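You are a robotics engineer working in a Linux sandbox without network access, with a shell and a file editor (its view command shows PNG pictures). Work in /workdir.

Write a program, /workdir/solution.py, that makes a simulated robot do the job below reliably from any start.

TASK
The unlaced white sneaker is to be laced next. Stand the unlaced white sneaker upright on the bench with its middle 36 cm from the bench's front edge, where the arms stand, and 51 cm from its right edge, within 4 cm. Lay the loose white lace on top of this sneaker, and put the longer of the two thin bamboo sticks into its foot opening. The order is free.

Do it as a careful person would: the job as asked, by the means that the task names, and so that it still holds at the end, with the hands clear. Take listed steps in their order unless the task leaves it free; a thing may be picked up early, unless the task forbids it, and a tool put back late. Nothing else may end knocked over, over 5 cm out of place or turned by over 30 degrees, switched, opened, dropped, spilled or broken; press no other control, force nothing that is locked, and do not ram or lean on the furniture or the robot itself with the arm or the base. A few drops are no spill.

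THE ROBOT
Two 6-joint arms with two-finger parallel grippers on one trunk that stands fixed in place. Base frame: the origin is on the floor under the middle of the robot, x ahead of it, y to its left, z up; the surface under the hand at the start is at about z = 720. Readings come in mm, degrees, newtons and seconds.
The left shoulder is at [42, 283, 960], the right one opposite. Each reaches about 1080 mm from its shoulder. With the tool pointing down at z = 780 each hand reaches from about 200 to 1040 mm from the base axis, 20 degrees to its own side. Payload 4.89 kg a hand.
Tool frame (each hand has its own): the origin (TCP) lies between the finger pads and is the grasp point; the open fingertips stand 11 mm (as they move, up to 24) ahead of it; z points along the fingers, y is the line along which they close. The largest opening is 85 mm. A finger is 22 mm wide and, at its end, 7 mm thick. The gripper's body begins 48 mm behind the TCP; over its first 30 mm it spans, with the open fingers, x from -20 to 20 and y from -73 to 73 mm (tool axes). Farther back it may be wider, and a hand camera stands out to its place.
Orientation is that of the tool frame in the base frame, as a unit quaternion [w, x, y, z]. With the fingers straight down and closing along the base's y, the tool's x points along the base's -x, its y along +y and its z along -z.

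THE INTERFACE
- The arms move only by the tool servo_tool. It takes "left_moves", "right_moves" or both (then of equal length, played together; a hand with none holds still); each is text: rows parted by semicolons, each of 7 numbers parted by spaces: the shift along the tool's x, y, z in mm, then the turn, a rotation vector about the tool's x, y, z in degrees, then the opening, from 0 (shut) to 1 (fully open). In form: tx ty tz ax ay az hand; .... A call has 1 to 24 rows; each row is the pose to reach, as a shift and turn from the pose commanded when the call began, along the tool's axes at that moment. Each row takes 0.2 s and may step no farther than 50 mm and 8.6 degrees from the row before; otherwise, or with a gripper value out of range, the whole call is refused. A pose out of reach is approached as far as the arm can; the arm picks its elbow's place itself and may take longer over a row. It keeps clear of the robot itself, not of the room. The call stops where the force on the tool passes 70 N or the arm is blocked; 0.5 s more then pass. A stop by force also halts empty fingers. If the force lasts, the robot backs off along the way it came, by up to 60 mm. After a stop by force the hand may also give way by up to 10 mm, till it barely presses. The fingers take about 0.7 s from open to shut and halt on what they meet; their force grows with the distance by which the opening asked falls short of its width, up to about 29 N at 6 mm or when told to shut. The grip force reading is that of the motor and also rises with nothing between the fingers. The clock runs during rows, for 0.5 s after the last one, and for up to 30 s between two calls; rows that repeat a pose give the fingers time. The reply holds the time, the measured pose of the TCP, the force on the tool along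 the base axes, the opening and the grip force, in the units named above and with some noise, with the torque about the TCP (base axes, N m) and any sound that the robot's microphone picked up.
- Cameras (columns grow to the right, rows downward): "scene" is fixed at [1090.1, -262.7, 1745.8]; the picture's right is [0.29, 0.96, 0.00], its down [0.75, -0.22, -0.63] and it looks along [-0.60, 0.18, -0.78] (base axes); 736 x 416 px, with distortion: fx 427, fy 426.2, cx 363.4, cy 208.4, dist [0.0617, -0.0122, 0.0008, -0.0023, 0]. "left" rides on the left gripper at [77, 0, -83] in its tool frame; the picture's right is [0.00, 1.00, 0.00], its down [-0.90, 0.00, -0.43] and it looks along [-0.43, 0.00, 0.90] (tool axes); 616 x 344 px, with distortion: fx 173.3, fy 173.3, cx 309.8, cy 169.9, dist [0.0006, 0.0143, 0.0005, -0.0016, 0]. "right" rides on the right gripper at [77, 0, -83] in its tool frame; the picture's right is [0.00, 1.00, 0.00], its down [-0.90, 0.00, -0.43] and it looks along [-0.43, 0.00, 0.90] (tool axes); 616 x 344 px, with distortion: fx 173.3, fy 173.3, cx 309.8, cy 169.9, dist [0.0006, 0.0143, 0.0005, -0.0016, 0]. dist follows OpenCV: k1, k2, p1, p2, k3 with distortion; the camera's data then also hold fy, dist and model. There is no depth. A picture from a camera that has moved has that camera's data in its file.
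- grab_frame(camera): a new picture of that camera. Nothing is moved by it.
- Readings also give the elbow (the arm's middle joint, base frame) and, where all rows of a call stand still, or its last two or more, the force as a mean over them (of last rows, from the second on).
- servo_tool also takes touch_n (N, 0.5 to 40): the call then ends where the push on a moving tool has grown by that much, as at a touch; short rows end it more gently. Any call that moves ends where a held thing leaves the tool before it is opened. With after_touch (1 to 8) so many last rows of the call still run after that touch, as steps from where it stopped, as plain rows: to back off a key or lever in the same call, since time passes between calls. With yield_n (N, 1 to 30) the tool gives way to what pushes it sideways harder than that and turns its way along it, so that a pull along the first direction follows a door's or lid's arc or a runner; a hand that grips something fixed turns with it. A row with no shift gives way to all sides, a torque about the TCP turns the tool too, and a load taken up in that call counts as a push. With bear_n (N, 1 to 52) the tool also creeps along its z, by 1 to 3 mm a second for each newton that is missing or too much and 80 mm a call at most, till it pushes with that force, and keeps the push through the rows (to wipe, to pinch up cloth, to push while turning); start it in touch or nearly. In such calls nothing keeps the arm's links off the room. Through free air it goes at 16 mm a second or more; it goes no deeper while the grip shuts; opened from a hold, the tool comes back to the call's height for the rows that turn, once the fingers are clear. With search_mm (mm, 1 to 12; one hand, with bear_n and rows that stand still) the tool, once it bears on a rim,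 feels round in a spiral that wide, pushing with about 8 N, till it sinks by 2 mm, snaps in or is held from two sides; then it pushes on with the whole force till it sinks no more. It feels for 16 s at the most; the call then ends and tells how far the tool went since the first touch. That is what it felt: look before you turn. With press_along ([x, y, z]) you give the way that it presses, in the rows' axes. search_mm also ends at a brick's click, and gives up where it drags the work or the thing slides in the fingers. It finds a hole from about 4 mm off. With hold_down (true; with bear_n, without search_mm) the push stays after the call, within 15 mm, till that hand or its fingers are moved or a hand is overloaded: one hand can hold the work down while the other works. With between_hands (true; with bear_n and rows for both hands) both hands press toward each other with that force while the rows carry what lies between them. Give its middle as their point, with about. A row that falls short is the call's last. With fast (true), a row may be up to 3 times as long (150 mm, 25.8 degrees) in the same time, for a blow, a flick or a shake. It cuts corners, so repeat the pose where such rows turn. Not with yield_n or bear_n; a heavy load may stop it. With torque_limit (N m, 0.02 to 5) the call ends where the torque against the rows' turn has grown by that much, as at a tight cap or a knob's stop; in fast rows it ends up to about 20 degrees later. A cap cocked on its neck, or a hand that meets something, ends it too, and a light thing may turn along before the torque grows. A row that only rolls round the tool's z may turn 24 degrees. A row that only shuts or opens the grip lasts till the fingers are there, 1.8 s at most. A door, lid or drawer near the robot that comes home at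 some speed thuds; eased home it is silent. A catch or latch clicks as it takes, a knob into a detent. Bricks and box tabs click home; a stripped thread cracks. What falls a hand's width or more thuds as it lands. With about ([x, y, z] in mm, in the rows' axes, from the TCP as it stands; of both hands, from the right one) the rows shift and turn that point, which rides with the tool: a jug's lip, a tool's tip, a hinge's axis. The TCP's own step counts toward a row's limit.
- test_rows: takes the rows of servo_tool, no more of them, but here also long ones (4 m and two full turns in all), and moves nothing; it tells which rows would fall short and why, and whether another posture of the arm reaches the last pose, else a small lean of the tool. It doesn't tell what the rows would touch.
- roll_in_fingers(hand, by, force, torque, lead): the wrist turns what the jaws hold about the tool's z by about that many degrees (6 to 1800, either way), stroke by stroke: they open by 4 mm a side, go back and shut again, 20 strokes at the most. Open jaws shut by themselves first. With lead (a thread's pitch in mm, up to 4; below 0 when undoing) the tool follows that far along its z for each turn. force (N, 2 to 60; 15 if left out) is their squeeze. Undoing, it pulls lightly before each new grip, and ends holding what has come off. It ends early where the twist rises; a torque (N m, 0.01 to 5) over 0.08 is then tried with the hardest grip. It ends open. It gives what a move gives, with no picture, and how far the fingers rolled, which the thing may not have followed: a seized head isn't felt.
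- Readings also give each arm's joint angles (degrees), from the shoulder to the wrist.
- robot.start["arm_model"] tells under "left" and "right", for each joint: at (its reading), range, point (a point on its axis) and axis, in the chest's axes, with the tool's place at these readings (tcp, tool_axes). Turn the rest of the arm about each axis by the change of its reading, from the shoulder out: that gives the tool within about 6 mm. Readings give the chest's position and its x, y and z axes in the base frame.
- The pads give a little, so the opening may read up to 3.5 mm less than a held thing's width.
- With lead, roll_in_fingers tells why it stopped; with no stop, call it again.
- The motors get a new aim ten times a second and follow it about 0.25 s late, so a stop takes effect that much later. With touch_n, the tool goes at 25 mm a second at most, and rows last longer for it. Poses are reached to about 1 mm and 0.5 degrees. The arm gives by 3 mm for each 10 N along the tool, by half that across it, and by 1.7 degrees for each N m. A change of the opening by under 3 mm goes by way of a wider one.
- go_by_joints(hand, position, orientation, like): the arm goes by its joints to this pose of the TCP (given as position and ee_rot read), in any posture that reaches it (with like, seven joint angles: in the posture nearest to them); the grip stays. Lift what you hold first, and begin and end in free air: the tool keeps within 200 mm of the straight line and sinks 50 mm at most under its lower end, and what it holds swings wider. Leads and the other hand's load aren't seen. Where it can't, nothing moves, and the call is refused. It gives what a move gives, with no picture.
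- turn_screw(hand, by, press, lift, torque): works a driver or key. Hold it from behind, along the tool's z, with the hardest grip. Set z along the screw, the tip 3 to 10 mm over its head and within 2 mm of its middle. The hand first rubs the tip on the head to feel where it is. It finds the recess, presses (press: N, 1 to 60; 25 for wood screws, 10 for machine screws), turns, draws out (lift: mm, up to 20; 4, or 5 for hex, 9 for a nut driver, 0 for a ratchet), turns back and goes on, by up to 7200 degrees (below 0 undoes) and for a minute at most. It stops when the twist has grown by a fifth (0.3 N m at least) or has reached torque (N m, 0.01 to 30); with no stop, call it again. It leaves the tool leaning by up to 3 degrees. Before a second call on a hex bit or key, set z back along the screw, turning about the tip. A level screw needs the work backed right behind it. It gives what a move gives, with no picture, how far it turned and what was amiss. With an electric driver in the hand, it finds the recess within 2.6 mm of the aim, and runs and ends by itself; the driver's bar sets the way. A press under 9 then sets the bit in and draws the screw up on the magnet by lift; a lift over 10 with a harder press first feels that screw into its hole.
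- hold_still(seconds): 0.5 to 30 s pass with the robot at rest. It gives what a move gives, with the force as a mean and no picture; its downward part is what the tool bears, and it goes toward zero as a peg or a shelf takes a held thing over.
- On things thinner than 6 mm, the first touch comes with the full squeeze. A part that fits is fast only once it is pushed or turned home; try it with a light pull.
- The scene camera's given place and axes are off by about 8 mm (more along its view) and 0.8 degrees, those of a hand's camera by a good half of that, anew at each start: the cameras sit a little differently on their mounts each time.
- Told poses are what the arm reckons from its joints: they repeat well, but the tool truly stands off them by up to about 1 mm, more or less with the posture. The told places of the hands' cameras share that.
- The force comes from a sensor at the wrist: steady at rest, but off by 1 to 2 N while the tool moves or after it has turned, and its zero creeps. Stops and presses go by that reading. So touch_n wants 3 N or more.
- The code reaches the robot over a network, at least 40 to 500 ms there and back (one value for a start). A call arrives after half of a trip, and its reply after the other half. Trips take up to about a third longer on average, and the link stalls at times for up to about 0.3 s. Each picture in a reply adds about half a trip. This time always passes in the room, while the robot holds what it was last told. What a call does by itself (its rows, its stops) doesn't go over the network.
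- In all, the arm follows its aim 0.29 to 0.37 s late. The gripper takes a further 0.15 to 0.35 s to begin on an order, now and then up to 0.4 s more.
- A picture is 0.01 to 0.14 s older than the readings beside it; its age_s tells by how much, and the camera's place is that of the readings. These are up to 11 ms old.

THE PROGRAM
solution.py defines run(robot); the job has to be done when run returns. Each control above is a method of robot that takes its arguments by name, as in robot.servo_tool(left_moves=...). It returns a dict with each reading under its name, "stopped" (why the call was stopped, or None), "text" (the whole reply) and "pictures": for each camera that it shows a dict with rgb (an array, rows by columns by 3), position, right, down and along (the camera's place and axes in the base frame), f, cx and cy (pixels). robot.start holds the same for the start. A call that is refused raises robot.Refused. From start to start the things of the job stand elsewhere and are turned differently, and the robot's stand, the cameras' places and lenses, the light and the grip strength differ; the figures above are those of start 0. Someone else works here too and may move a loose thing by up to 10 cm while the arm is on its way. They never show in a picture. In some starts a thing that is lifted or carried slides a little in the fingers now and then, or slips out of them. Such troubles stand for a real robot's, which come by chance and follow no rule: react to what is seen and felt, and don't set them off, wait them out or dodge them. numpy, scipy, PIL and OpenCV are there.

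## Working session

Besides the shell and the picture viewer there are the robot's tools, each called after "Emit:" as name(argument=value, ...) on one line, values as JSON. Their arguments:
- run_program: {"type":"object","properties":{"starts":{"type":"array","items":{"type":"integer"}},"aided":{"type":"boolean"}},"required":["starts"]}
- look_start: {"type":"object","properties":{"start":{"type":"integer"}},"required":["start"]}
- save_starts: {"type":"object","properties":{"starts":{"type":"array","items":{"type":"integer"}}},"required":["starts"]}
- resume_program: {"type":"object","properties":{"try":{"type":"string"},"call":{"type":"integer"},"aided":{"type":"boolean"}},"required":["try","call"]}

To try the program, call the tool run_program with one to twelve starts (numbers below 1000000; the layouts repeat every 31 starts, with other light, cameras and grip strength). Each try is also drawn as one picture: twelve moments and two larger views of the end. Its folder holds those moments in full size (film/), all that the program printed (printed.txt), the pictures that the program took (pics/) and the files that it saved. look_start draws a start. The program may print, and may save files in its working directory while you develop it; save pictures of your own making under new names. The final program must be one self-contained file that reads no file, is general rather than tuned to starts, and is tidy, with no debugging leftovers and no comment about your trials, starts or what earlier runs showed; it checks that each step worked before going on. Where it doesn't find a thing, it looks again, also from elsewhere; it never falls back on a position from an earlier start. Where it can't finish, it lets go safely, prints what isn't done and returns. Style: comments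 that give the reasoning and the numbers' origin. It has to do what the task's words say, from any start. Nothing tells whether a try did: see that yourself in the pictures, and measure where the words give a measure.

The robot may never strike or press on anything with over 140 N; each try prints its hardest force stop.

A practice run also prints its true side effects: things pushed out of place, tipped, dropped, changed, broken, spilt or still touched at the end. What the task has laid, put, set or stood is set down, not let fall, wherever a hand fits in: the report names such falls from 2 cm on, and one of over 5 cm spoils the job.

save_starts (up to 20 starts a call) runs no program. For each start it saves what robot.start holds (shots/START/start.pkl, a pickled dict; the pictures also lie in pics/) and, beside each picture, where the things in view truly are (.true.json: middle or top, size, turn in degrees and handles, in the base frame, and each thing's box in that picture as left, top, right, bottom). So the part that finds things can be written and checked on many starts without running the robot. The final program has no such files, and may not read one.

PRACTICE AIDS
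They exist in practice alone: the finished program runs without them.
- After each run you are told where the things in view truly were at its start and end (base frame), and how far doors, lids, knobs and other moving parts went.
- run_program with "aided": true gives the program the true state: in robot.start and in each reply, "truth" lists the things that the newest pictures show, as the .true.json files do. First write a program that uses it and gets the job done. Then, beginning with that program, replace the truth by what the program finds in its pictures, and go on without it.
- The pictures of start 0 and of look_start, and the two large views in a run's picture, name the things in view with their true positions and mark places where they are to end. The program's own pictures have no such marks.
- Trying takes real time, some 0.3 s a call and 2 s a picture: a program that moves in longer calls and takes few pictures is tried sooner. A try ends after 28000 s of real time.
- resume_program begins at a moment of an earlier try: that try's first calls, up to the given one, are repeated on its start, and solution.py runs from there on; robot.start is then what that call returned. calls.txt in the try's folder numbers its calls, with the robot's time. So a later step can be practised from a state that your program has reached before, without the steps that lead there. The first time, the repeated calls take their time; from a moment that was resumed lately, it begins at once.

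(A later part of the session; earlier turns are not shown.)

```bash
cd /workdir && cat src/d_job.py src/z_debug.py
```

```text
# ---------------------------------------------------------------------------- the job

# Just behind its tongue the sneaker is 74 wide, so the fingers (85) fit round it, and they
# stay clear of the stick and the lace.
SNEAKER_GRIP, SNEAKER_WIDTH = np.array([-45.0, -1.0, 64.0]), 74.0
# High enough to pass over the lace's coil (25), low enough to land on its sole if it slips.
SNEAKER_LIFT = 38.0
# The stick is held 140 from its tip, between the very fingertips, pointing away from the camera.
STICK_TIP = np.array([-140.0, 0.0, 22.0])
# With its tip on the insole the stick rests on the heel's collar at about 35 degrees. It goes
# in a little steeper, so that the fingers stay over the collar, and settles by 1 cm.
STICK_SLOPE = 42.0
OVER_OPENING, ON_INSOLE = np.array([-92.0, 0.0, 122.0]), np.array([-22.0, 0.0, 27.0])
# Over the tongue the loops keep the coil from sliding off; the TCP is then about 103 high.
LACE_REST = np.array([25.0, 0.0, 103.0])
# Of the 40 that the task allows, this much may be used up; the rest is for errors in seeing.
GOAL_SLACK = 20.0
# A held stick or lace keeps the fingers at least this far apart.
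HELD = 1.5
# Views (yaw, lean) of the sneaker from both sides, slanted so that the hand's shadow misses
# it, and roughly where the wrist is for them, from the sneaker.
VIEW_PAIRS = (((35, 22), (-35, -22)), ((-25, 25), (25, -18)), ((60, 12), (0, -25)))
VIEWING_WRISTS = np.array([(-90.0, -60.0, 0.0), (190.0, -130.0, 0.0)])


class Job:
    def __init__(self, robot):
        self.arm, self.idle = Arm(robot, "right"), Arm(robot, "left")
        self.bench = self.goal = self.sneaker = None
        self.stick_seen = self.lace_seen = None
        self.stick_in = self.lace_on = False

    def not_done(self):
        placed = self.sneaker is not None and self.sneaker.distance(self.goal) < GOAL_SLACK
        return [text for done, text in ((placed, "the sneaker isn't at its place"),
                                        (self.stick_in, "the stick isn't in the foot opening"),
                                        (self.lace_on, "the lace isn't on the sneaker")) if not done]

    def do(self):
        self.idle.park()
        self.find_bench()
        self.find_sneaker()
        for _ in range(14):
            DEBUG('STATE', self.sneaker, self.not_done())
            if not self.not_done():
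                if self.withdraw():
                    return
            elif route := self.plan_route():
                self.move_sneaker(*route)
            elif not self.stick_in:
                self.put_stick_in()
            elif not self.lace_on:
                self.lay_lace()
            else:
                raise Unfinished("something is in the way at the sneaker's place")
            self.inspect()
        raise Unfinished("too many attempts failed")

    def use_hand_for(self, *points):
        """Changes hands if the points are hard to reach for this one and easier for the other."""
        if self.arm.strain(points) > max(REACH_SLACK, self.idle.strain(points)):
            self.arm.park()
            self.arm, self.idle = self.idle, self.arm
            self.arm.travel(np.r_[points[0][:2], PARK_Z], 0.0)
            if self.sneaker is not None and not self.arm.mount.any():
                self.sneaker = self.measure_sneaker(self.sneaker)[0] or self.sneaker

    # ------------------------------------------------------------------ looking

    def find_bench(self):
        """Looks down beside the right shoulder for the corner, then again from right over it."""
        for x, y in ((230, -640), (330, -800), (380, -480), (200, -950), (400, -250)):
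            rough = find_bench_corner(self.arm.look_at(Place(x, y).origin, 450, lean=-5))
            if rough is not None:
                self.bench = find_bench_corner(self.arm.look_at(rough.to_base([150, -5, 0]), 450))
            DEBUG('BENCH', rough, self.bench)
            if self.bench is not None:
                self.goal = Place(*self.bench.to_base([FROM_FRONT, FROM_RIGHT, 0])[:2], self.bench.yaw)
                DEBUG('GOAL', self.goal)
                return
        raise Unfinished("the bench's front right corner wasn't found")

    def search(self, seen=None):
        """Pictures, each with the area it shows: where a thing was last seen, then the whole bench."""
        areas = [Place(*self.bench.to_base([x, y, 0])[:2]) for x, y in (
            (200, 620), (420, 700), (200, 350), (200, 900))]
        for yaw, lean in ((0, 5), (-50, -10), (50, 20)):
            if seen is not None:
                yield self.arm.look_at(seen.origin, 400, yaw, lean), seen
            for area in areas:
                yield self.arm.look_at(area.origin, 500, yaw, lean), area

    def measure_sneaker(self, rough, views=VIEW_PAIRS[0]):
        """Looks at a sneaker from two sides; gives its place (None if they disagree) and the pictures.

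        The first time that a hand does this, and whenever its views differ a little, it also
        corrects its camera's pose by the sneaker.
        """
        arm = self.arm
        pictures = [arm.look_at(rough.to_base([-10, 0, 70]), 280, *view)
                    for view in sorted(views, key=lambda view: abs(view[0] - arm.yaw))]
        places = [track_sneaker(picture, rough) for picture in pictures]
        DEBUG('MEASURE', places)
        if None in places or places[0].distance(places[1]) > 20:
            return None, pictures
        if not arm.mount.any() or places[0].distance(places[1]) > 5:
            arm.mount = pictures[0].mount = pictures[1].mount = fit_mount(pictures, places)
        return track_sneaker(pictures[1], places[1]), pictures

    def find_sneaker(self):
        """Finds the white sneaker whose tongue no lace crosses."""
        laced = []
        for picture, area in self.search():
            for rough in sneaker_candidates(picture, area, 400, 180, 0.35):
                if any(rough.distance(other) < 60 for other in laced):
                    continue
                self.use_hand_for(*rough.origin + VIEWING_WRISTS)
                place, pictures = self.measure_sneaker(rough)
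                if place is None:
                    continue
                DEBUG('BARE', [crossings(view, place) for view in pictures])
                if max(crossings(view, place) for view in pictures) < 0.15:
                    self.sneaker = place
                    return
                laced.append(place)
        raise Unfinished("the unlaced white sneaker wasn't found")

    def sneaker_stayed(self, picture, slack=6.0):
        """Updates the sneaker's place from the picture; tells whether it is seen where it was."""
        before, now = self.sneaker, track_sneaker(picture, self.sneaker)
        self.sneaker = now or before
        DEBUG('TRACK', now)
        return now is not None and now.distance(before) < slack and abs(wrap(now.yaw - before.yaw)) < 5

    def inspect(self):
        """Sees where the sneaker stands, and whether the stick is in it and the lace on it.

        What should be there but isn't seen is looked for again from other sides.
        """
        expected = np.array([self.stick_in, self.lace_on])
        seen, stands = np.zeros(2, bool), False
        for views in VIEW_PAIRS:
            self.use_hand_for(*self.sneaker.origin + VIEWING_WRISTS)
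            place, pictures = self.measure_sneaker(self.sneaker, views)
            if place is None:
                self.sneaker_stayed(self.arm.look_at(self.sneaker.origin, 430))
                continue
            self.sneaker, stands = place, True
            seen |= [stick_in_opening(pictures, place), lace_on_top(pictures, self.bench, place)]
            if (seen >= expected).all():
                break
        self.stick_in, self.lace_on = seen
        if not stands:
            self.sneaker = None
            raise Unfinished("the sneaker isn't seen standing upright any more")

    def withdraw(self):
        """Takes the hand well clear; tells whether all is then still as it was inspected."""
        picture = self.arm.look_at(self.sneaker.origin, 420, lean=20)
        return (self.sneaker_stayed(picture, 10)
                and self.stick_on_bench(picture, self.sneaker, 260) is None
                and self.lace_on_bench(picture, self.sneaker, 200) is None)

    # ------------------------------------------------------------------ the sneaker

    def plan_route(self):
        """Where to turn the sneaker and where to set it down, or None if it is best left standing.

        The toe is to point left: along the bench, either wrist can line the stick and the lace
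        up with it. If one of them lies in the way, the sneaker first goes as near as there is room.
        """
        off = self.sneaker.distance(self.goal)
        faces_left = 65 < self.sneaker.yaw < 115 or self.stick_in
        if off < GOAL_SLACK and faces_left:
            return None
        area = Place(*self.bench.to_base([220, FROM_RIGHT + 60, 0])[:2])
        picture = self.arm.look_at(area.origin, 540)
        self.sneaker_stayed(picture)
        room = free_room(picture, area, self.bench, self.sneaker)
        sole = SKIN[SKIN[:, 2] == 0]
        sole = np.vstack([sole, sole / 2])

        def cost(place):
            lack = max(0.0, 12 - room(place.to_base(sole)).min())
            return place.distance(self.goal) + 0.2 * abs(place.yaw - 90) + 20 * lack

        shifts = (0, -7, 7, -14, 14, -30, 30, -50, 50, -80, 80, -120)
        end = min((Place(self.goal.x + dx, self.goal.y + dy, yaw)
                   for dx in shifts for dy in shifts for yaw in (90, 75, 105)), key=cost)
        DEBUG('END', end, cost(end))
        if faces_left and off < end.distance(self.goal) + 5:
            return None
        # Turning sweeps a circle of 138; with little turning to do, the direct way will serve.
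        spots = area.grid((-150, 150), (-300, 300), 15.0).reshape(-1, 3)
        detour = sum(np.linalg.norm(spots - place.origin, axis=1) ** 2 for place in (self.sneaker, end))
        needed = 165 if abs(wrap(end.yaw - self.sneaker.yaw)) > 30 or off > 130 else 0
        spot = spots[np.argmin(np.sqrt(detour) + 10 * np.maximum(needed - room(spots), 0))]
        DEBUG('SPOT', spot, room(spot))
        return spot, end

    def move_sneaker(self, spot, end):
        self.use_hand_for(self.sneaker.to_base(SNEAKER_GRIP), spot, end.to_base(SNEAKER_GRIP))
        arm = self.arm
        for _ in range(4):
            grip = self.sneaker.to_base(SNEAKER_GRIP)
            # The camera goes on the toe's side, away from the stick, if the wrist allows.
            backward = wrap(self.sneaker.yaw - 180)
            allowed = backward < 90 and arm.can_face(backward, grip) and arm.can_face(backward, spot)
            offset = -180.0 if allowed else 0.0
            arm.travel(grip + 130 * UP, wrap(self.sneaker.yaw + offset))
            if self.sneaker_stayed(arm.picture()):
                break
        else:
            return
        grip = self.sneaker.to_base(SNEAKER_GRIP)
        arm.move(grip + 75 * UP, wrap(self.sneaker.yaw + offset), step=25, rest=2)
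        if not arm.feel(grip, 6, step=5):
            return
        width = arm.shut()
        if abs(width - SNEAKER_WIDTH) < 8:
            middle = (self.sneaker.origin - grip) @ arm.axes
            for position, yaw, step in ((self.sneaker.origin, None, 8), (spot, None, 22),
                                        (spot, end.yaw + offset, 22), (end.origin, None, 22)):
                # The sneaker narrows upward, so the fingers close in if it slides down in them.
                # It is then set down on the spot, to be gripped anew.
                if (not arm.move(position + SNEAKER_LIFT * UP, yaw, step=step, point=middle)
                        or arm.width < width - 6):
                    break
            self.sneaker = Place(*(arm.position + arm.axes @ middle)[:2], wrap(arm.yaw - offset))
            if arm.width < SNEAKER_WIDTH / 2:
                return
            arm.feel(np.r_[arm.position[:2], grip[2] - 1], 16, step=3)
        arm.move(opening=1.0, rest=3)

    # ------------------------------------------------------------------ fetching

    def hover_over(self, name, last_seen, find, choose_grip):
        """Finds the stick or the lace and brings the hand over it; gives the grip as seen from there."""
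        for picture, area in self.search(last_seen):
            points = find(picture, area, 380)
            for _ in range(3):
                if points is None:
                    break
                middle = points.mean(axis=0)
                self.use_hand_for(middle, self.sneaker.origin)
                position, yaw = choose_grip(points)
                self.arm.travel(np.r_[position[:2], TRAVEL_Z], yaw)
                self.arm.move(position + 120 * UP, step=25)
                points = find(self.arm.picture(), Place(*middle[:2]), 200)
                if points is not None:
                    now, turned = choose_grip(points)
                    if np.linalg.norm(now - position) < 25:
                        return now, turned
        raise Unfinished(f"{name} wasn't found")

    def carry_to_sneaker(self, offset):
        """Brings what is held beside the sneaker and makes sure of the sneaker's place from there."""
        arm = self.arm
        if not arm.rise(step=14):
            return False
        for _ in range(3):
            yaw = wrap(self.sneaker.yaw + offset)
            camera = self.sneaker.to_base([0, 100, 290]) - 15 * heading(yaw)
            if arm.width < HELD or not arm.move(camera - tool_axes(yaw) @ CAMERA, yaw, step=25, rest=2):
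                return False
            if self.sneaker_stayed(arm.picture()):
                return arm.width > HELD
        return False

    def put_back(self, position, yaw):
        """Lays what is still held back where it was taken from."""
        arm = self.arm
        if arm.opening == 0 and arm.width > HELD:
            if np.linalg.norm(arm.position - position) > 5:
                arm.rise()
                arm.move(np.r_[position[:2], TRAVEL_Z], yaw, 0.0, step=25)
                arm.feel(position, 6, step=10)
            arm.move(opening=0.4, rest=3)

    # ------------------------------------------------------------------ the stick

    def stick_on_bench(self, picture, area, reach):
        ends = find_stick(picture, area, reach, self.bench)
        if ends is not None:
            self.stick_seen = Place(*ends.mean(axis=0)[:2])
        return ends

    def stick_grip(self, ends):
        """Position and yaw of the hand for the end of the stick that has more room."""
        grips = []
        for tip, other in (ends, ends[::-1]):
            yaw = angle_of(tip - other)
            position = ends.mean(axis=0) + STICK_LENGTH / 2 * heading(yaw) - tool_axes(yaw) @ STICK_TIP
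            if self.arm.can_face(yaw, position):
                # Given room at both ends, the camera is better on the robot's side.
                room = min(hand_clearance(position, yaw, 25, self.sneaker), 8)
                grips.append((room + heading(yaw)[0], position, yaw))
        DEBUG('GRIPS', grips)
        return max(grips, key=lambda grip: grip[0])[1:]

    def pinch_stick(self, position, yaw):
        """The stick is only 4 thick, so the fingertips feel for the bench and shut right there."""
        arm = self.arm
        arm.move(np.r_[position[:2], arm.position[2]], yaw, opening=0.25, rest=2)
        return (arm.feel(position + 8 * UP, 6, step=15)
                and not arm.feel(position - 6 * UP, 4, step=1.5)
                and HELD < arm.shut() < 7)

    def put_stick_in(self):
        grip = self.hover_over("the longer stick", self.stick_seen, self.stick_on_bench, self.stick_grip)
        arm = self.arm
        if self.pinch_stick(*grip) and self.carry_to_sneaker(0):
            over, inside = self.sneaker.to_base([OVER_OPENING, ON_INSOLE])
            if (arm.move(over, self.sneaker.yaw, STICK_SLOPE, step=22, turn=6, rest=2, point=STICK_TIP)
                    and arm.width > HELD):
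                arm.feel(inside, 4, step=6, point=STICK_TIP)
                # The collar is 80 high at its lowest; a tip 25 under that is inside.
                if self.sneaker.to_own(arm.position + arm.axes @ STICK_TIP)[2] < 55:
                    arm.move(opening=0.3, rest=3)
                    arm.move(arm.position - 50 * arm.axes[:, 2], step=12)
                    self.stick_in, self.stick_seen = True, self.sneaker
                    return
                arm.move(over, step=12, point=STICK_TIP)
        self.put_back(*grip)

    # ------------------------------------------------------------------ the lace

    def lace_on_bench(self, picture, area, reach):
        points = find_lace(picture, area, reach, self.bench, self.sneaker)
        if points is not None:
            self.lace_seen = Place(*points.mean(axis=0)[:2])
        return points

    def lace_grip(self, points):
        """Position and yaw at which the open fingers gather the coil across its narrow way."""
        best = None
        for yaw in np.arange(-170.0, 171.0, 5.0):
            frame = Place(*points.mean(axis=0)[:2], yaw)
            along, across, _ = frame.to_own(points).T
            sides = np.percentile(across[np.argsort(abs(along))[:len(along) // 3]], [1, 99])
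            position = frame.to_base([0, sides.mean(), FINGERTIP])
            # Loose ends are better on the camera's side, where the toe will bear them.
            cost = (across.std() + 0.1 * (along.max() + along.min()) + max(np.ptp(sides) - 68, 0)
                    + max(8 - hand_clearance(position - 6 * UP, yaw, 85, self.sneaker), 0))
            if self.arm.can_face(yaw, position) and (best is None or cost < best[0]):
                best = cost, position, yaw
        DEBUG('LACEGRIP', best)
        return best[1:]

    def gather_lace(self, position, yaw):
        """The fingertips come forward by 13 as they shut, so the hand rises to keep them skimming."""
        arm = self.arm
        arm.move(np.r_[position[:2], arm.position[2]], yaw, rest=2)
        if not arm.feel(position, 8, step=15):
            return False
        arm.move(position - 6 * UP, opening=0.85, rest=2)
        arm.move(position - 2 * UP, opening=0.6, rest=2)
        return arm.shut(position + 1 * UP) > HELD

    def lay_lace(self):
        grip = self.hover_over("the white lace", self.lace_seen, self.lace_on_bench, self.lace_grip)
        arm = self.arm
        if self.gather_lace(*grip) and self.carry_to_sneaker(-180):
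            rest = self.sneaker.to_base(LACE_REST)
            if (arm.move(rest + 95 * UP, wrap(self.sneaker.yaw - 180), step=20, rest=3)
                    and arm.move(rest + 35 * UP, step=10) and arm.width > HELD):
                arm.feel(rest - 6 * UP, 3, step=2.2)
                # Opened in steps, the bunched coil spreads without springing off.
                arm.move(arm.position + 3 * UP, opening=0.3, rest=2)
                arm.move(opening=0.6)
                arm.move(opening=1.0)
                arm.rise(step=10)
                self.lace_on, self.lace_seen = True, self.sneaker
                return
        self.put_back(*grip)

    def let_go(self):
        """Sets down whatever is still held, right where it is, and takes the hand clear."""
        arm = self.arm
        if arm.opening == 0 and arm.width > HELD:
            arm.move(np.r_[arm.position[:2], BENCH_Z + FINGERTIP], step=10, touch_n=6)
            arm.move(opening=min(1.0, arm.width / 85 + 0.3), rest=3)
        arm.rise(TRAVEL_Z + 100)


def run(robot):
    job = Job(robot)
    try:
        job.do()
        print("Done: the sneaker stands at its place, with the stick in it and the lace on top.")
    except (Unfinished, robot.Refused) as reason:
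        job.let_go()
        print(f"Not finished, as {reason}: {'; '.join(job.not_done()) or 'the last check failed'}.")


import pickle as _pk, re as _re, traceback as _tb
np.set_printoptions(precision=1,suppress=True,linewidth=250,legacy='1.25')
_L=[];_P=[]
def DEBUG(*a,pics=(),reply=None,arm=None,data=None):
    if reply is not None:
        s='  %s t%.1f %s y%.0f p%.0f w%.1f F%s %s'%(arm.side[0],reply['clock'],arm.position,arm.yaw,arm.pitch,arm.width,arm.force,(reply.get('stopped') or '')[:110])
    elif data is not None:
        _P.append((data,arm.mount.copy(),arm.width>80));s='  PIC %d'%(len(_P)-1)
    else: s=_re.sub(r'(\d\.\d\d\d)\d+',r'\1',' '.join(map(str,a))).replace('\n',' ').replace('array','')
    _L.append(s)
_run=run
def run(robot):
    try:
        if '_before' in globals(): _before(robot)
        _run(robot)
    finally:
        open('log.txt','w').write('\n'.join(_L)+'\n');_pk.dump(_P,open('views.pkl','wb'))
        print('rounds',sum(l.startswith('STATE') for l in _L))
```

```bash
cd /workdir && cat src/b_see.py
```

```text
# ---------------------------------------------------------------------------- seeing

class Picture:
    """A hand camera's picture with its geometry.

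    mount corrects the camera's told pose: a shift and a rotation vector in its own axes.
    """

    def __init__(self, data, mount, fingers_open):
        self.data, self.mount = data, mount
        # Logarithms make shadows an offset that cancels in differences; the 10 grey levels
        # added keep the grain of nearly black pixels from counting.
        rgb = cv2.GaussianBlur(np.asarray(data["rgb"], np.float32), (0, 0), 0.6)
        red, green, blue = np.moveaxis(np.log(rgb + 10.0), -1, 0)
        # The gripper fills a wedge that widens downward from just under the picture's middle;
        # open fingers leave a window in it.
        rows, columns = np.indices(red.shape)
        below, aside = rows - data["cy"] - 14, abs(columns - data["cx"])
        window = fingers_open & (aside < 44) & (below < 85)
        self.free = ((below < 0) | (aside > 80 + 1.8 * below) | window).astype(np.float32)
        # The grey-blue bench is the coolest colour that fills much of any view. Colours are
        # measured from it, which takes out the camera's colour cast.
        cast = np.float32(np.percentile(blur(red - blue, 2)[self.free > 0], 22))
        self.red = np.ascontiguousarray(red)
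        self.warmth = red - blue - cast
        self.yellow = np.minimum(red, green) - blue - cast

    def pose(self, mount=None):
        mount = self.mount if mount is None else mount
        axes = np.stack([self.data[name] for name in ("right", "down", "along")], axis=1)
        turn = Rotation.from_rotvec(mount[3:], degrees=True).as_matrix()
        return np.asarray(self.data["position"]) + axes @ mount[:3], axes @ turn

    def project(self, points, mount=None):
        """Pixels (column, row) of points in the base frame, by OpenCV's lens model."""
        position, axes = self.pose(mount)
        seen = (points - position) @ axes
        x, y = (np.clip(seen[..., i] / np.maximum(seen[..., 2], 1e-3), -3, 3) for i in (0, 1))
        k1, k2, p1, p2, k3 = self.data.get("dist", np.zeros(5))
        # The model holds only out to the picture's corners.
        r = np.minimum(x * x + y * y, 4.5)
        radial = 1 + r * (k1 + r * (k2 + r * k3))
        u = x * radial + 2 * p1 * x * y + p2 * (r + 2 * x * x)
        v = y * radial + p1 * (r + 2 * y * y) + 2 * p2 * x * y
        return np.stack([self.data["f"] * u + self.data["cx"],
                         self.data.get("fy", self.data["f"]) * v + self.data["cy"]], axis=-1)

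    def sample(self, layer, grid, border=cv2.BORDER_REPLICATE):
        """The layer's values at a grid of points: a view without perspective."""
        pixels = self.project(grid).astype(np.float32)
        return cv2.remap(layer, pixels, None, cv2.INTER_LINEAR, borderMode=border)

    def clear_of(self, point):
        """How far beside a stick there its colour has faded: 6 mm, or from afar 4 pixels."""
        return max(6.0, 4 * np.linalg.norm(point - self.pose()[0]) / self.data["f"])

    def shows(self, grid, sneaker=None, margin=3):
        """Which points are in view, hidden neither by the gripper nor by the sneaker."""
        free = self.free.copy()
        if sneaker is not None:
            outline = cv2.convexHull(np.rint(self.project(sneaker.to_base(SKIN))).astype(np.int32))
            cv2.fillConvexPoly(free, outline, 0)
            cv2.polylines(free, [outline], True, 0, 2 * margin)
        return self.sample(free, grid, cv2.BORDER_CONSTANT) > 0.99


def disc(size):
    return cv2.getStructuringElement(cv2.MORPH_ELLIPSE, (size, size))


def blur(image, sigma):
    return cv2.GaussianBlur(np.asarray(image, np.float32), (0, 0), sigma)


def peak(image):
    return np.unravel_index(image.argmax(), image.shape)


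def find_bench_corner(picture):
    """The bench's front right corner, with x along its right edge, or None.

    The grey-blue top is much cooler in colour than the floor, in light and in shadow.
    """
    under, step = picture.pose()[0], 2.0

    def right_edge(yaw):
        grid = Place(under[0], under[1], yaw).grid((-260, 300), (-260, 260), step)
        warmth, shown = blur(picture.sample(picture.warmth, grid), 1), picture.shows(grid)
        # Clipped, so that the edge's length counts and not a few strongly coloured things.
        drop = np.clip(warmth[:, :-4] - warmth[:, 4:], -0.3, 0.3) * (shown[:, :-4] & shown[:, 4:])
        strength = drop.mean(axis=0)[10:-10]
        return strength.max(), int(strength.argmax()) + 12, grid, warmth, shown

    strength, edge, grid, warmth, shown = max(map(right_edge, range(-15, 16)), key=lambda e: e[0])
    if strength < 0.04:
        return None
    # The robot's plate may overhang the front edge, so only a strip 6 to 16 mm inside the
    # right edge is followed forward. The corner is where it first turns cool for good.
    inside = np.median(warmth[:, edge + 3:edge + 9], axis=1)
    contrast = (np.median(warmth[:, edge - 9:edge - 2], axis=1) - inside) * shown[:, edge]
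    top = np.median(inside[contrast > 0.5 * min(contrast.max(), 0.5)])
    is_bench = (contrast > 0.15) & (inside < top + 0.2)
    first = int(np.argmax(np.cumsum(np.where(is_bench, -1, 1) * shown[:, edge]))) + 1
    rows = first + np.flatnonzero(is_bench[first:])
    if len(rows) < 30 or first < 8 or not shown[first - 8, edge]:
        return None
    # Going outward, the edge is where the top's colour ends; a drawer may show beyond it.
    outward = warmth[rows, edge + 8:edge - 9:-1]
    columns = edge + 8.5 - np.argmax(outward > inside[rows, None] + 0.2, axis=1)
    slope, offset = siegelslopes(columns, rows)
    along, across = grid[1, 0] - grid[0, 0], grid[0, 1] - grid[0, 0]
    corner = grid[0, 0] + first * along + (offset + slope * first) * across
    return Place(*corner[:2], angle_of(along + slope * across))


def loop_marks(picture):
    """How much each pixel looks like a lace loop (0 to 1): a small spot of pure yellow."""
    around = np.maximum(cv2.morphologyEx(picture.yellow, cv2.MORPH_OPEN, disc(25)), WHITE)
    return np.clip((picture.yellow - around - 0.06) / 0.25, 0, 1).astype(np.float32)


def sneaker_candidates(picture, area, reach, turn, least):
    """Places within reach and turn of area where a white sneaker seems to stand, best first.

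    Scored are yellow at both rows of loops, no colour on the tongue and the toe cap, and a
    foot opening that is bluer than the bench.
    """
    step, pad = 3.0, 40
    size = int(2 * reach / step)
    span = (-reach - pad * step, reach + pad * step)

    def views(layer, points):
        heights = {z: blur(picture.sample(layer, area.grid(span, span, step, z), cv2.BORDER_CONSTANT), 1)
                   for z in set(points[:, 2])}
        return [(point, heights[point[2]]) for point in points]

    def mean(part, yaw):
        shifts = [np.rint(about_z(yaw)[:2] @ point / step).astype(int) + pad for point, _ in part]
        return np.mean([np.sqrt(view[i:i + size, j:j + size])
                        for (i, j), (_, view) in zip(shifts, part)], axis=0)

    marks = loop_marks(picture)
    right_row, left_row = views(marks, LOOPS[:5]), views(marks, LOOPS[5:])
    coloured = views(np.clip((picture.warmth - WHITE - 0.12) / 0.2, 0, 1), WHITE_TOP)
    blue = views(np.clip((-picture.warmth - BARE) / 0.2, 0, 1), FOOT_OPENING)
    yaws = np.arange(-turn, turn, 4.0)
    scores = np.array([np.sqrt(mean(right_row, yaw) * mean(left_row, yaw))
                       * (1 - mean(coloured, yaw)) * mean(blue, yaw) for yaw in yaws])
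    grid = area.grid(span, span, step)[pad:pad + size, pad:pad + size]
    best, found = scores.max(axis=0), []
    while best.max() > least and len(found) < 3:
        i, j = peak(best)
        found.append(Place(*grid[i, j, :2], wrap(area.yaw + yaws[scores[:, i, j].argmax()])))
        DEBUG('cand', found[-1], best.max())
        best[np.linalg.norm(grid - grid[i, j], axis=-1) < 90] = 0
    return found


def match_loops(picture, sneaker):
    """The loops that are seen within 6 mm of where this place puts them, and their pixels."""
    marks = loop_marks(picture)
    labels, count = ndimage.label(marks > 0.3)
    if count == 0:
        return LOOPS[:0], np.zeros((0, 2))
    spots = np.array(ndimage.center_of_mass(marks, labels, range(1, count + 1)))[:, ::-1]
    points = sneaker.to_base(LOOPS)
    position, axes = picture.pose()
    off, nearest = cKDTree(spots).query(picture.project(points))
    near = off * ((points - position) @ axes[:, 2]) / picture.data["f"] < 6.0
    return LOOPS[near], spots[nearest[near]]


def fit_sneaker(picture, sneaker):
    """The place refined to the loops' pixels, or None where too few fit an upright sneaker."""
    for _ in range(3):
        loops, pixels = match_loops(picture, sneaker)
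        if len(loops) < 4:
            return None
        x, y, yaw = least_squares(lambda v: (picture.project(Place(*v).to_base(loops)) - pixels).ravel(),
                                  sneaker, loss="soft_l1").x
        sneaker = Place(x, y, wrap(yaw))
    DEBUG('loops', len(loops))
    return sneaker


def track_sneaker(picture, last):
    """The sneaker's place near where it last stood (it may be moved by 10 cm), or None.

    A low score is let through, as the lace may cover some of the loops.
    """
    fits = (fit_sneaker(picture, place) for place in sneaker_candidates(picture, last, 135, 60, 0.2))
    return next(filter(None, fits), None)


def fit_mount(pictures, places):
    """The correction of the camera's pose under which views from different sides agree.

    places are where each picture shows the sneaker. The told pose is off by about 4 mm and
    0.5 degrees; that holds the parts of the correction which the views can't tell apart.
    """
    matches = [match_loops(picture, place) for picture, place in zip(pictures, places)]

    def misfit(v):
        return np.concatenate(
            [(picture.project(Place(*v[:3]).to_base(loops), v[3:]) - pixels).ravel()
             for picture, (loops, pixels) in zip(pictures, matches)]
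            + [v[3:6] / 4.0, v[6:] / 0.5])

    fit = least_squares(misfit, np.r_[places[0], np.zeros(6)], loss="soft_l1")
    DEBUG('mount', fit.x, np.sqrt(np.mean(fit.fun ** 2)))
    return fit.x[3:]


def vamp_view(picture, sneaker):
    """Brightness over the tongue, between the rows of loops; rows run toward the toe."""
    own = Place(0, 0).grid((-12, 50), (-15, 15.5), 1.0, -BENCH_Z)
    own[..., 2] = 87.0 - 0.35 * own[..., 0]
    return picture.sample(picture.red, sneaker.to_base(own))


def crossings(picture, sneaker):
    """How much the brightness goes up and down along the tongue.

    A bare tongue's own stripes run lengthwise, so this is small unless a lace lies across.
    """
    view = blur(vamp_view(picture, sneaker), 1)
    lengthwise = np.ones((15, 1), np.uint8)
    rough = (cv2.morphologyEx(view, cv2.MORPH_CLOSE, lengthwise)
             - cv2.morphologyEx(view, cv2.MORPH_OPEN, lengthwise))
    return float(rough.mean())


def tan_lines(picture, grid, angles=range(0, 180, 2)):
    """The ends of the thin straight tan things on this flat square grid, the longest first.

    Bamboo is yellower than what lies to either side of it, be that bench, cloth or shoe.
    """
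    down, right = grid[1, 0] - grid[0, 0], grid[0, 1] - grid[0, 0]
    size = len(grid)
    aside = round(picture.clear_of(grid[size // 2, size // 2]) / np.linalg.norm(down))
    view = np.where(picture.shows(grid), picture.sample(picture.yellow, grid), np.nan)
    runs = []
    for angle in angles:
        turn = cv2.getRotationMatrix2D((size / 2, size / 2), float(angle), 1)
        turned = cv2.warpAffine(view, turn, (size, size), borderValue=np.nan)
        sides = np.maximum(np.roll(turned, aside, axis=0), np.roll(turned, -aside, axis=0))
        ridge = cv2.blur(np.nan_to_num(turned - sides), (3, 1))
        # Along each row, the stretch over which ridge most outweighs no ridge.
        total = np.cumsum(np.clip(ridge / 0.12, 0, 1) - 0.6, axis=1)
        gain = total - np.minimum.accumulate(total, axis=1)
        for row in find_peaks(gain[3:-3].max(axis=1), height=4, distance=5)[0] + 3:
            end = gain[row].argmax()
            start = total[row, :end].argmin() + 1
            rows, columns = np.mgrid[row - 3:row + 4, start:end + 1].reshape(2, -1)
            line = np.polyfit(columns, rows, 1, w=np.maximum(ridge[rows, columns], 1e-3))
            ends = [cv2.invertAffineTransform(turn) @ (c, np.polyval(line, c), 1) for c in (start, end)]
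            runs.append((gain[row, end], grid[0, 0] + np.array(ends) @ [right, down]))
    lines = []
    for _, ends in sorted(runs, key=lambda run: -run[0])[:150]:
        # Parts of a line turn up again at nearby angles.
        if all(np.linalg.norm(np.linspace(*line, 40) - ends.mean(axis=0), axis=1).min() > 8
               for line in lines):
            lines.append(ends)
    return lines


def find_stick(picture, area, reach, bench):
    """The ends of the longer stick where it lies on the bench within reach of area, or None.

    The yellow rims of the black shoes' soles are as thin and as long. But their colour is
    stronger, and they don't have the same even ground on both sides.
    """
    for ends in tan_lines(picture, area.grid((-reach, reach), (-reach, reach), 1.5, 2.0)):
        if (abs(np.linalg.norm(ends[1] - ends[0]) - STICK_LENGTH) > STICK_SLACK
                or bench.to_own(ends.mean(axis=0))[:2].min() < 10):
            continue
        aside = picture.clear_of(ends.mean(axis=0))
        strip = Place(*ends.mean(axis=0)[:2], angle_of(ends[1] - ends[0])).grid(
            (-70, 70), (-2 * aside, 2.1 * aside), aside / 2, 2.0)
        uneven = np.ptp(picture.sample(picture.red, strip)[:, [0, 1, 2, 6, 7, 8]], axis=1)
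        colour = picture.sample(picture.yellow, strip)[:, 4]
        DEBUG('line', ends, np.percentile(uneven, 40), np.median(colour))
        if np.percentile(uneven, 40) < 0.32 and np.median(colour) < 0.5:
            return ends
    return None


def find_lace(picture, area, reach, bench, sneaker):
    """Points on the white lace where it lies on the bench within reach of area, or None.

    It is the thickest tangle of thin light strands with bare bench showing around them.
    """
    step = 2.0
    grid = area.grid((-reach, reach), (-reach, reach), step, 6.0)
    shown = picture.shows(grid, sneaker) & (bench.to_own(grid)[..., :2] > 8).all(axis=-1)
    red, warmth = picture.sample(picture.red, grid), blur(picture.sample(picture.warmth, grid), 1)
    if not (shown & (warmth < WHITE / 2)).any():
        return None
    ground = picture.sample(cv2.morphologyEx(picture.red, cv2.MORPH_OPEN, disc(13)), grid)
    # Grain makes up to about 8 grey levels, which counts for more in the shade.
    lighter = red - ground - 8 / np.exp(ground)
    dark = ground < np.percentile(red[shown & (warmth < WHITE / 2)], 80) + 0.25
    bare = shown & dark & (abs(warmth) < BARE) & (lighter < 0.1)

    def share_bare(size):
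        return blur(bare, size / step) / np.maximum(blur(shown, size / step), 0.1)

    strands = (shown & dark & (lighter > np.maximum(0.1, 0.3 * cv2.dilate(lighter, disc(15))))
               & (abs(warmth - WHITE) < 0.12) & (share_bare(30) > 0.3))
    thickness = blur(strands, 18 / step) * share_bare(50) * strands
    labels, _ = ndimage.label(cv2.dilate(strands.astype(np.uint8), disc(5)))
    points = grid[strands & (labels == labels[peak(thickness)])]
    DEBUG('lace', thickness.max(), len(points) * step ** 2, pics=(strands, bare, thickness * 3))
    # The coil covers about 3000 mm2; chips in the paint cover far less.
    return points if thickness.max() > 0.2 and len(points) * step ** 2 > 1200 else None


def free_room(picture, area, bench, sneaker):
    """A function that tells how far points are from the bench's edges and the things on it.

    Things are warmer in colour than the bench or lighter than what is around them. What
    isn't in view counts as taken, what the sneaker hides as free.
    """
    step = 3.0
    grid = area.grid((-300, 300), (-500, 500), step)
    red = picture.sample(picture.red, grid)
    unlike = ((blur(picture.sample(picture.warmth, grid), 1) > BARE)
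              | (red - ndimage.median_filter(red, 15) > 0.12))
    # Deep shade has no colour to tell.
    lit = red > np.median(red) - 0.7
    labels, _ = ndimage.label(unlike & lit & picture.shows(grid, sneaker, 5), np.ones((3, 3)))
    # Chips in the paint are under 20 mm across.
    things = (labels > 0) & (np.bincount(labels.ravel())[labels] * step ** 2 > 20 ** 2)
    taken = things | ~picture.shows(grid) | (bench.to_own(grid)[..., :2] < 8).any(axis=-1)
    DEBUG('room', pics=(taken, picture.sample(picture.data['rgb'], grid)))
    tree = cKDTree(grid[taken][:, :2])
    return lambda points: tree.query(points[..., :2])[0]


def stick_in_opening(pictures, sneaker):
    """Whether the stick is seen rising out of the foot opening from both sides.

    Each picture is laid on the slope from the insole to the heel's collar. Only a stick that
    lies on that slope shows at the same place in both.
    """
    own = Place(0, 0).grid((-170, -20), (-75, 75), 1.5, -BENCH_Z)
    own[..., 2] = 22.0 - 0.68 * own[..., 0]
    crossing = []
    for picture in pictures:
        lines = tan_lines(picture, sneaker.to_base(own), range(50, 131, 2))
        if not lines:
            return False
        ends = sneaker.to_own(lines[0])
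        rear, front = ends[np.argsort(ends[:, 0])]
        DEBUG('IN', rear, front)
        if front[0] - rear[0] < 45:
            return False
        crossing.append(np.interp(-75, (rear[0], front[0]), (rear[1], front[1])))
    return abs(crossing[0] - crossing[1]) < 12 and abs(np.mean(crossing)) < 25


def lace_on_top(pictures, bench, sneaker):
    """Whether strands cross the tongue and no part of the coil lies on the bench beside it."""
    DEBUG('ON', [crossings(picture, sneaker) for picture in pictures])
    return (max(crossings(picture, sneaker) for picture in pictures) > 0.09
            and all(find_lace(picture, sneaker, 150, bench, sneaker) is None for picture in pictures))
```

```bash
cd /workdir && ls runs | tail -20; grep -n "LACEGRIP" runs/011_start3/log.txt | head -3; awk '/LACEGRIP/{c++} c>=1 && c<=4' runs/011_start3/log.txt | head -60 | cut -c1-200; cat dev/lib.py dev/sum.py dev/ends.py dev/ed.py
```

```text
009_start0
009_start1
009_start10
009_start2
009_start4
009_start41
010_start0
010_start1
010_start10
010_start12
010_start3
010_start41
010_start5
010_start6
011_start1
011_start10
011_start12
011_start3
011_start41
011_start5
123:LACEGRIP (15.814, ([ 302.4, -305.9,  744. ]), -30.0)
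128:LACEGRIP (15.924, ([ 301.9, -308. ,  744. ]), -30.0)
158:LACEGRIP (16.619, ([ 298.7, -305.9,  744. ]), -30.0)
LACEGRIP (15.814, ([ 302.4, -305.9,  744. ]), -30.0)
  l t128.7 [ 313.1 -302.2  912.2] y-29 p1 w85.1 F[-1.   0.8 -1.9] 
  l t129.7 [ 313.3 -302.3  912.2] y-29 p1 w85.1 F[-0.9  0.9 -1.5] 
  PIC 17
lace 0.400 3176.0
LACEGRIP (15.924, ([ 301.9, -308. ,  744. ]), -30.0)
  l t130.8 [ 313.2 -302.3  912.2] y-29 p1 w85.1 F[-0.6  0.4 -1.9] 
  l t131.7 [ 313.4 -302.4  909.9] y-29 p1 w85.1 F[-0.1  0.1  0. ] 
  l t132.7 [ 313.5 -302.4  909.9] y-29 p1 w85.1 F[0.1 0.2 0. ] 
  l t134.6 [ 312.4 -301.8 1080.2] y-29 p1 w85.1 F[-0.1  0.2 -0.8] 
  l t139.6 [ 373.9  521.2 1082.9] y-3 p0 w85.1 F[ 1.1 -0.7  1.5] 
  l t141.1 [ 380.   600.5 1080.7] y0 p-0 w85.1 F[ 0.7 -0.2  1.7] 
  r t144.3 [ 391.  -217.7 1080.7] y-0 p-0 w85.1 F[ 5.9 -1.4  1.3] 
  r t146.9 [ 592.9 -244.4  940.4] y-35 p27 w85.1 F[8.9 0.3 1.2] 
  PIC 18
  r t150.3 [ 475.4 -171.7  993.1] y35 p-17 w85.1 F[ 4.5 -3.3  1.9] 
  PIC 19
cand Place(x=481.610, y=-157.369, yaw=89.722) 0.733
loops 10
cand Place(x=481.610, y=-157.369, yaw=89.722) 0.780
loops 10
MEASURE [Place(x=480.180, y=-157.451, yaw=90.198), Place(x=480.376, y=-157.012, yaw=90.669)]
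cand Place(x=480.376, y=-157.012, yaw=90.669) 0.806
loops 10
IN [-155.1   -0.8  127.4] [-32.1  -3.7  43.8]
IN [-157.9   -3.6  129.4] [-30.5   1.4  42.7]
ON [0.030, 0.022]
STATE Place(x=480.376, y=-157.012, yaw=90.669) ["the lace isn't on the sneaker"]
  r t152.9 [ 343.7 -307.7 1035. ] y0 p0 w85.1 F[ 5.1 -2.5  1.4] 
  PIC 20
lace 0.457 3732.0
  r t154.4 [ 344.2 -307.6 1080.2] y0 p0 w85.1 F[ 6.3 -2.1  1. ] 
  r t157.2 [ 378.3 -600.4 1079.8] y-0 p-0 w85.1 F[ 5.8 -2.6  1.6] 
  l t162.1 [ 305.8 -228.2 1080.5] y0 p0 w85.1 F[ 0.2 -1.   2. ] 
  l t163.7 [ 298.8 -306.3 1079.6] y0 p0 w85.1 F[ 0.7 -1.   2. ] 
LACEGRIP (16.619, ([ 298.7, -305.9,  744. ]), -30.0)
  l t165.2 [ 299.  -305.9  981.4] y-17 p-0 w85.1 F[ 0.  -0.1  0.8] 
  l t166.2 [ 299.1 -306.2  981.2] y-17 p-0 w85.1 F[ 0.4 -0.3  0.5] 
  PIC 21
lace 0.453 3716.0
LACEGRIP (15.904, ([ 302. , -307.2,  744. ]), -30.0)
  l t167.9 [ 302.  -306.7  981. ] y-30 p-0 w85.1 F[-0.5 -0.1 -0.5] 
  l t169.5 [ 302.2 -306.7  959.1] y-30 p-0 w85.1 F[-0.3 -0.1  0.8] 
  l t170.5 [ 302.2 -306.7  959.2] y-30 p-0 w85.1 F[-0.2 -0.2 -0.2] 
  l t172.2 [ 302.  -307.5 1079.7] y-30 p-0 w85.1 F[ 0.2  0.9 -0.5] 
  l t177.2 [ 372.2  521.1 1079.3] y-3 p0 w85.1 F[ 0.8 -0.6  1. ] 
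  l t178.8 [ 379.8  600.1 1080.2] y0 p-0 w85.1 F[1.3 0.1 1.5] 
  r t181.9 [ 390.6 -217.2 1078.9] y0 p0 w85.1 F[ 6.  -1.1  1.4] 
  r t184.1 [ 474.8 -171.3  993.2] y35 p-17 w85.1 F[ 4.9 -3.1  1.9] 
  PIC 22
  r t187.6 [ 592.2 -245.1  940.6] y-35 p27 w85.1 F[7.8 0.1 1.1] 
  PIC 23
cand Place(x=480.376, y=-157.012, yaw=90.669) 0.807
loops 10
cand Place(x=480.376, y=-157.012, yaw=90.669) 0.760
loops 10
MEASURE [Place(x=480.171, y=-156.863, yaw=90.612), Place(x=480.114, y=-157.263, yaw=90.166)]
cand Place(x=480.114, y=-157.263, yaw=90.166) 0.754
loops 10
IN [-156.4   -5.3  128.3] [-29.    1.1  41.7]
import sys,time;sys.path.insert(0,'/workdir/dev')
import numpy as np
LOG=[]
def DEBUG(*a,pics=(),**k): LOG.append((a,pics))
exec(open('/workdir/src/a_head.py').read()+open('/workdir/src/b_see.py').read())
from mont import mont;from data import *
np.set_printoptions(precision=1,suppress=True,linewidth=200,legacy='1.25')
def im8(a):
    a=np.asarray(a)
    if a.ndim==3:return a
    return np.repeat((np.clip(a.astype(float),0,1)*255).astype(np.uint8)[...,None],3,2)
def TP(t): return Place(*t['centre'][:2],t['yaw'])
def dif(a,b): return None if a is None else np.array([a[0]-b[0],a[1]-b[1],wrap(a[2]-b[2])])
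import sys,glob,re
for d in sorted(glob.glob('/workdir/runs/%s_*'%sys.argv[1]),key=lambda d:int(d.split('start')[1])):
    o=[];arm=None;held=None
    for l in open(d+'/log.txt'):
        m=re.match(r'  ([lr]) t([\d.]+) \[(.*?)\] y(\S+) p(\S+) w(\S+) F\[(.*?)\] (.*)',l)
        if m:
            if m[1]!=arm and float(m[2])>9:arm=m[1];o.append(arm.upper())
            if 'left the tool' in m[8]:o.append('SLIP@%s'%m[2])
            elif 'as was asked' in m[8]:o.append('t%d'%(float(m[3].split()[2])-720))
            elif m[8].strip():o.append('STOP(%s)'%m[8][15:80])
        elif l.startswith('STATE'):o.append('|'+''.join(k for k,w in(('S','sneaker isn'),('K','stick isn'),('C','lace isn')) if w in l))
        elif l.startswith('ON'):o.append('on'+l[3:-1].replace(' ',''))
        elif l.startswith('LACEGRIP'):last=l.split(',')[-1].strip()[:-3];o.append('g'+last)
        elif 'None' in l and l[0].isupper():o.append(l.split()[0]+'None')
    print(d.split('start')[1],' '.join(o))
import sys;sys.path.insert(0,'/workdir/dev')
from lib import *
import pickle,glob,re
from PIL import Image,ImageDraw
V=[]
for d in sorted(glob.glob('/workdir/runs/%s_*'%sys.argv[1]),key=lambda d:int(d.split('start')[1])):
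    fs=[f for f in sorted(glob.glob(d+'/pics/*.png')) if 'scene' not in f][-3:-1]
    for f in fs:
        im=Image.open(f).convert('RGB').crop((198,10,418,200)).resize((308,266),Image.LANCZOS);ImageDraw.Draw(im).text((3,3),d.split('_')[-1],fill=(255,255,0));V.append(np.array(im))
mont(V,'/tmp/a.png',6,1)
def sub(s,a,b):
    assert s.count(a)==1,(s.count(a),a);return s.replace(a,b)
def cut(s,a,b,new):
    i=s.index(a);j=s.index(b,i);return s[:i]+new+s[j:]
```

```bash
cd /workdir && for s in 1 5; do echo == $s; grep -n "mount" runs/011_start$s/log.txt; awk '/LACEGRIP/{c++} c>=2' runs/011_start$s/log.txt | cut -c1-150 | grep -v "^cand\|^loops" | head -48; done; ls runs/011_start1 runs/011_start1/film runs/011_start1/pics | tr '\n' ' ' | cut -c1-1500
```

```text
== 1
22:mount [288.2 250.7  48.4  -1.5   2.2  -1.7  -0.1  -0.2  -0. ] 0.824
119:mount [480.1 -64.5  93.2   1.9  -1.3  -1.4  -0.1   0.1   0. ] 0.399
LACEGRIP (15.987, ([ 299.6, -207.2,  744. ]), -30.0)
  l t142.3 [ 299.6 -206.8  864.5] y-30 p0 w85.3 F[-0.8  0.1  0.5] 
  l t148.2 [ 299.8 -207.4  743.9] y-30 p0 w85.3 F[-0.3  0.1 -0.2] 
  l t149.6 [ 299.6 -207.2  738.1] y-30 p0 w72.5 F[-0.2  0.4 -0. ] 
  l t151.0 [ 299.9 -207.2  742.1] y-30 p0 w51.7 F[0.7 0.6 1.6] 
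  l t153.6 [ 299.3 -207.5  746.3] y-30 p0 w10.1 F[-0.2  0.6  2.2] 
  l t157.0 [ 298.4 -206.9  908.2] y-30 p0 w9.7 F[-0.2  0.1 -0.4] 
  l t159.9 [ 383.4 -131.5  927.4] y-87 p-0 w7.6 F[-1.9  0.4 -0.2] 
  PIC 18
TRACK Place(x=479.489, y=-64.071, yaw=93.119)
  l t163.1 [478.7 -39.2 917.7] y-87 p-0 w7.6 F[-2.2  0.6 -0.3] 
  l t165.3 [477.9 -38.9 858.3] y-87 p0 w7.6 F[-2.1  0.3  0.3] 
  l t169.7 [477.9 -39.3 824.1] y-87 p-0 w7.6 F[-0.1  0.6  1.2] stopped in row 18 (left hand): the force on the tool changed by as much as was asked; t
  l t171.0 [478.3 -39.4 823.7] y-87 p-0 w7.6 F[-0.6  0.4  2. ] stopped in row 3 (left hand): the force on the tool changed by as much as was asked; th
  l t172.5 [478.2 -39.  826.4] y-87 p-0 w25.6 F[ 0.2 -0.1  0. ] 
  l t174.2 [478.2 -39.  826.4] y-87 p-0 w51.7 F[-0.2 -0.3 -0.2] 
  l t176.0 [478.3 -39.  826.4] y-87 p-0 w85.3 F[-0.1  0.2 -0.5] 
  l t178.8 [477.6 -39.3 910.1] y-87 p-0 w85.3 F[ 0.2 -0.4 -0.7] 
  l t180.8 [ 477.7  -39.1 1080.1] y-87 p-0 w85.3 F[ 0.4 -0.1 -0.5] 
  l t185.4 [ 381.   599.7 1081.8] y-0 p0 w85.3 F[2.8 0.1 0.2] 
  r t189.0 [ 389.6 -124.4 1079.8] y0 p0 w85.3 F[ 0.2 -2.1  2.1] 
  r t191.2 [474.8 -77.7 993.1] y35 p-17 w85.3 F[ 1.3 -1.6  1.8] 
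  PIC 19
  r t195.0 [ 592.4 -152.   940.5] y-35 p27 w85.3 F[-1.1 -2.8  2.8] 
  PIC 20
MEASURE [Place(x=481.113, y=-64.732, yaw=92.802), Place(x=479.883, y=-64.127, yaw=92.938)]
IN [-150.4   -4.6  124.3] [-36.4  -1.4  46.8]
IN [-150.5   -2.8  124.3] [-32.   -1.8  43.8]
ON [0.060, 0.162]
lace 0.052 228.0
lace 0.221 868.0
STATE Place(x=479.883, y=-64.127, yaw=92.938) []
  r t198.3 [ 430.9  -64.3 1053.9] y-0 p-15 w85.3 F[ 0.6 -2.6  2.5] 
  PIC 21
TRACK Place(x=480.609, y=-65.346, yaw=92.837)
line [[ 562.5 -283.5  722. ]  [ 506.4 -120.4  722. ]] 0.376 0.231
lace 0.074 332.0
== 5
22:mount [334.1  16.1 -87.1   1.4  -3.6  -2.6   0.3   0.1   0.1] 0.415
120:mount [ 489.6 -119.2   90.7    1.2    1.7  -11.9   -0.2    0.2    0.1] 0.585
LACEGRIP (15.657, ([ 302.8, -256. ,  744. ]), -30.0)
  l t141.0 [ 302.3 -256.2  864.9] y-30 p0 w85.0 F[-0.8 -0.6  0.6] 
  l t146.9 [ 302.8 -255.9  743.5] y-30 p0 w85.0 F[0.1 0.3 0.6] 
  l t148.3 [ 302.9 -255.7  738.2] y-30 p0 w72.4 F[0.4 0.4 0.6] 
  l t149.8 [ 302.8 -256.4  743.4] y-30 p0 w51.4 F[-0.5 -0.2  2.9] 
  l t151.8 [ 302.5 -257.3  747.5] y-30 p0 w9.1 F[-1.4 -1.3  7.3] 
  l t155.2 [ 303.2 -256.   905.4] y-30 p0 w8.8 F[0.6 1.1 0.1] 
  l t158.1 [ 390.1 -182.6  928. ] y-89 p0 w7.3 F[-1.1  0.   1.2] 
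  PIC 18
TRACK Place(x=489.510, y=-119.157, yaw=90.727)
  l t161.2 [489.4 -94.5 917.8] y-89 p0 w7.3 F[-1.1  0.1  1.1] 
  l t163.4 [489.1 -94.4 858. ] y-89 p0 w7.3 F[-0.9  0.1  1.2] 
  l t167.7 [489.9 -94.  825. ] y-89 p0 w7.3 F[-0.2  0.   2. ] stopped in row 18 (left hand): the force on the tool changed by as much as was asked; th
  l t168.9 [489.7 -93.8 824.8] y-89 p0 w7.3 F[0.2 0.3 1.5] stopped in row 3 (left hand): the force on the tool changed by as much as was asked; the co
  l t170.4 [489.4 -93.8 827.1] y-89 p-0 w25.2 F[-0.2  0.3 -0.5] 
  l t172.3 [489.5 -93.8 827.2] y-89 p0 w51.1 F[ 0.9  0.3 -0.3] 
  l t174.3 [489.5 -93.8 827.2] y-89 p0 w85.0 F[ 0.4  0.1 -0.5] 
  l t177.1 [489.2 -93.8 910.2] y-89 p0 w85.0 F[-0.6  0.6 -0.1] 
  l t179.2 [ 488.6  -93.9 1080.1] y-89 p1 w85.0 F[-0.3  0.2 -0.4] 
  l t184.0 [ 381.5  600.  1075.8] y-0 p-0 w85.0 F[ 1.7  1.7 -1.8] 
  r t187.4 [ 398.6 -179.3 1079.8] y0 p-0 w85.0 F[-0.7  0.5 -2.3] 
  r t189.7 [ 484.5 -133.   993.6] y35 p-17 w85.0 F[ 0.2  0.7 -2.2] 
  PIC 19
  r t193.3 [ 601.2 -206.9  940. ] y-35 p27 w85.0 F[-1.6  0.2 -1.8] 
  PIC 20
MEASURE [Place(x=488.727, y=-118.298, yaw=91.107), Place(x=488.521, y=-118.939, yaw=90.139)]
IN [-159.4   -2.9  130.4] [-35.    1.5  45.8]
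IN [-158.     1.   129.4] [-32.1  -5.1  43.9]
ON [0.129, 0.171]
lace 0.077 228.0
lace 0.061 92.0
STATE Place(x=488.521, y=-118.939, yaw=90.139) []
  r t196.5 [ 440.4 -118.2 1054.2] y-0 p-15 w85.0 F[-0.6  0.  -2.8] 
  PIC 21
TRACK Place(x=488.902, y=-118.814, yaw=90.397)
lace 0.074 344.0
runs/011_start1: calls.txt film film.png log.txt pics printed.txt solution.py views.pkl  runs/011_start1/film: 00_0s.png 01_14s.png 02_34s.png 03_46s.png 04_60s.png 05_81s.png 06_93s.png 07_119s.png 08_139s.png 09_157s.png 10_185s.png 11_199s.png  runs/011_start1/pics: 000_left.json 000_left.png 000_right.json 000_right.png 000_scene.json 000_scene.png 004_right.json 004_right.png 006_right.json 006_right.png 009_right.json 009_right.png 011_right.json 011_right.png 014_right.json 014_right.png 016_right.json 016_right.png 019_right.json 019_right.png 037_right.json 037_right.png 039_right.json 039_right.png 042_right.json 042_right.png 046_right.json 046_right.png 057_right.json 057_right.png 066_right.json 066_right.png 068_right.json 068_right.png 071_right.json 071_right.png 076_left.json 076_left.png 078_left.json 078_left.png 082_left.json 082_left.png 092_left.json 092_left.png 108_right.json 108_right.png 110_right.json 110_right.png 113_right.json 113_right.png 
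```

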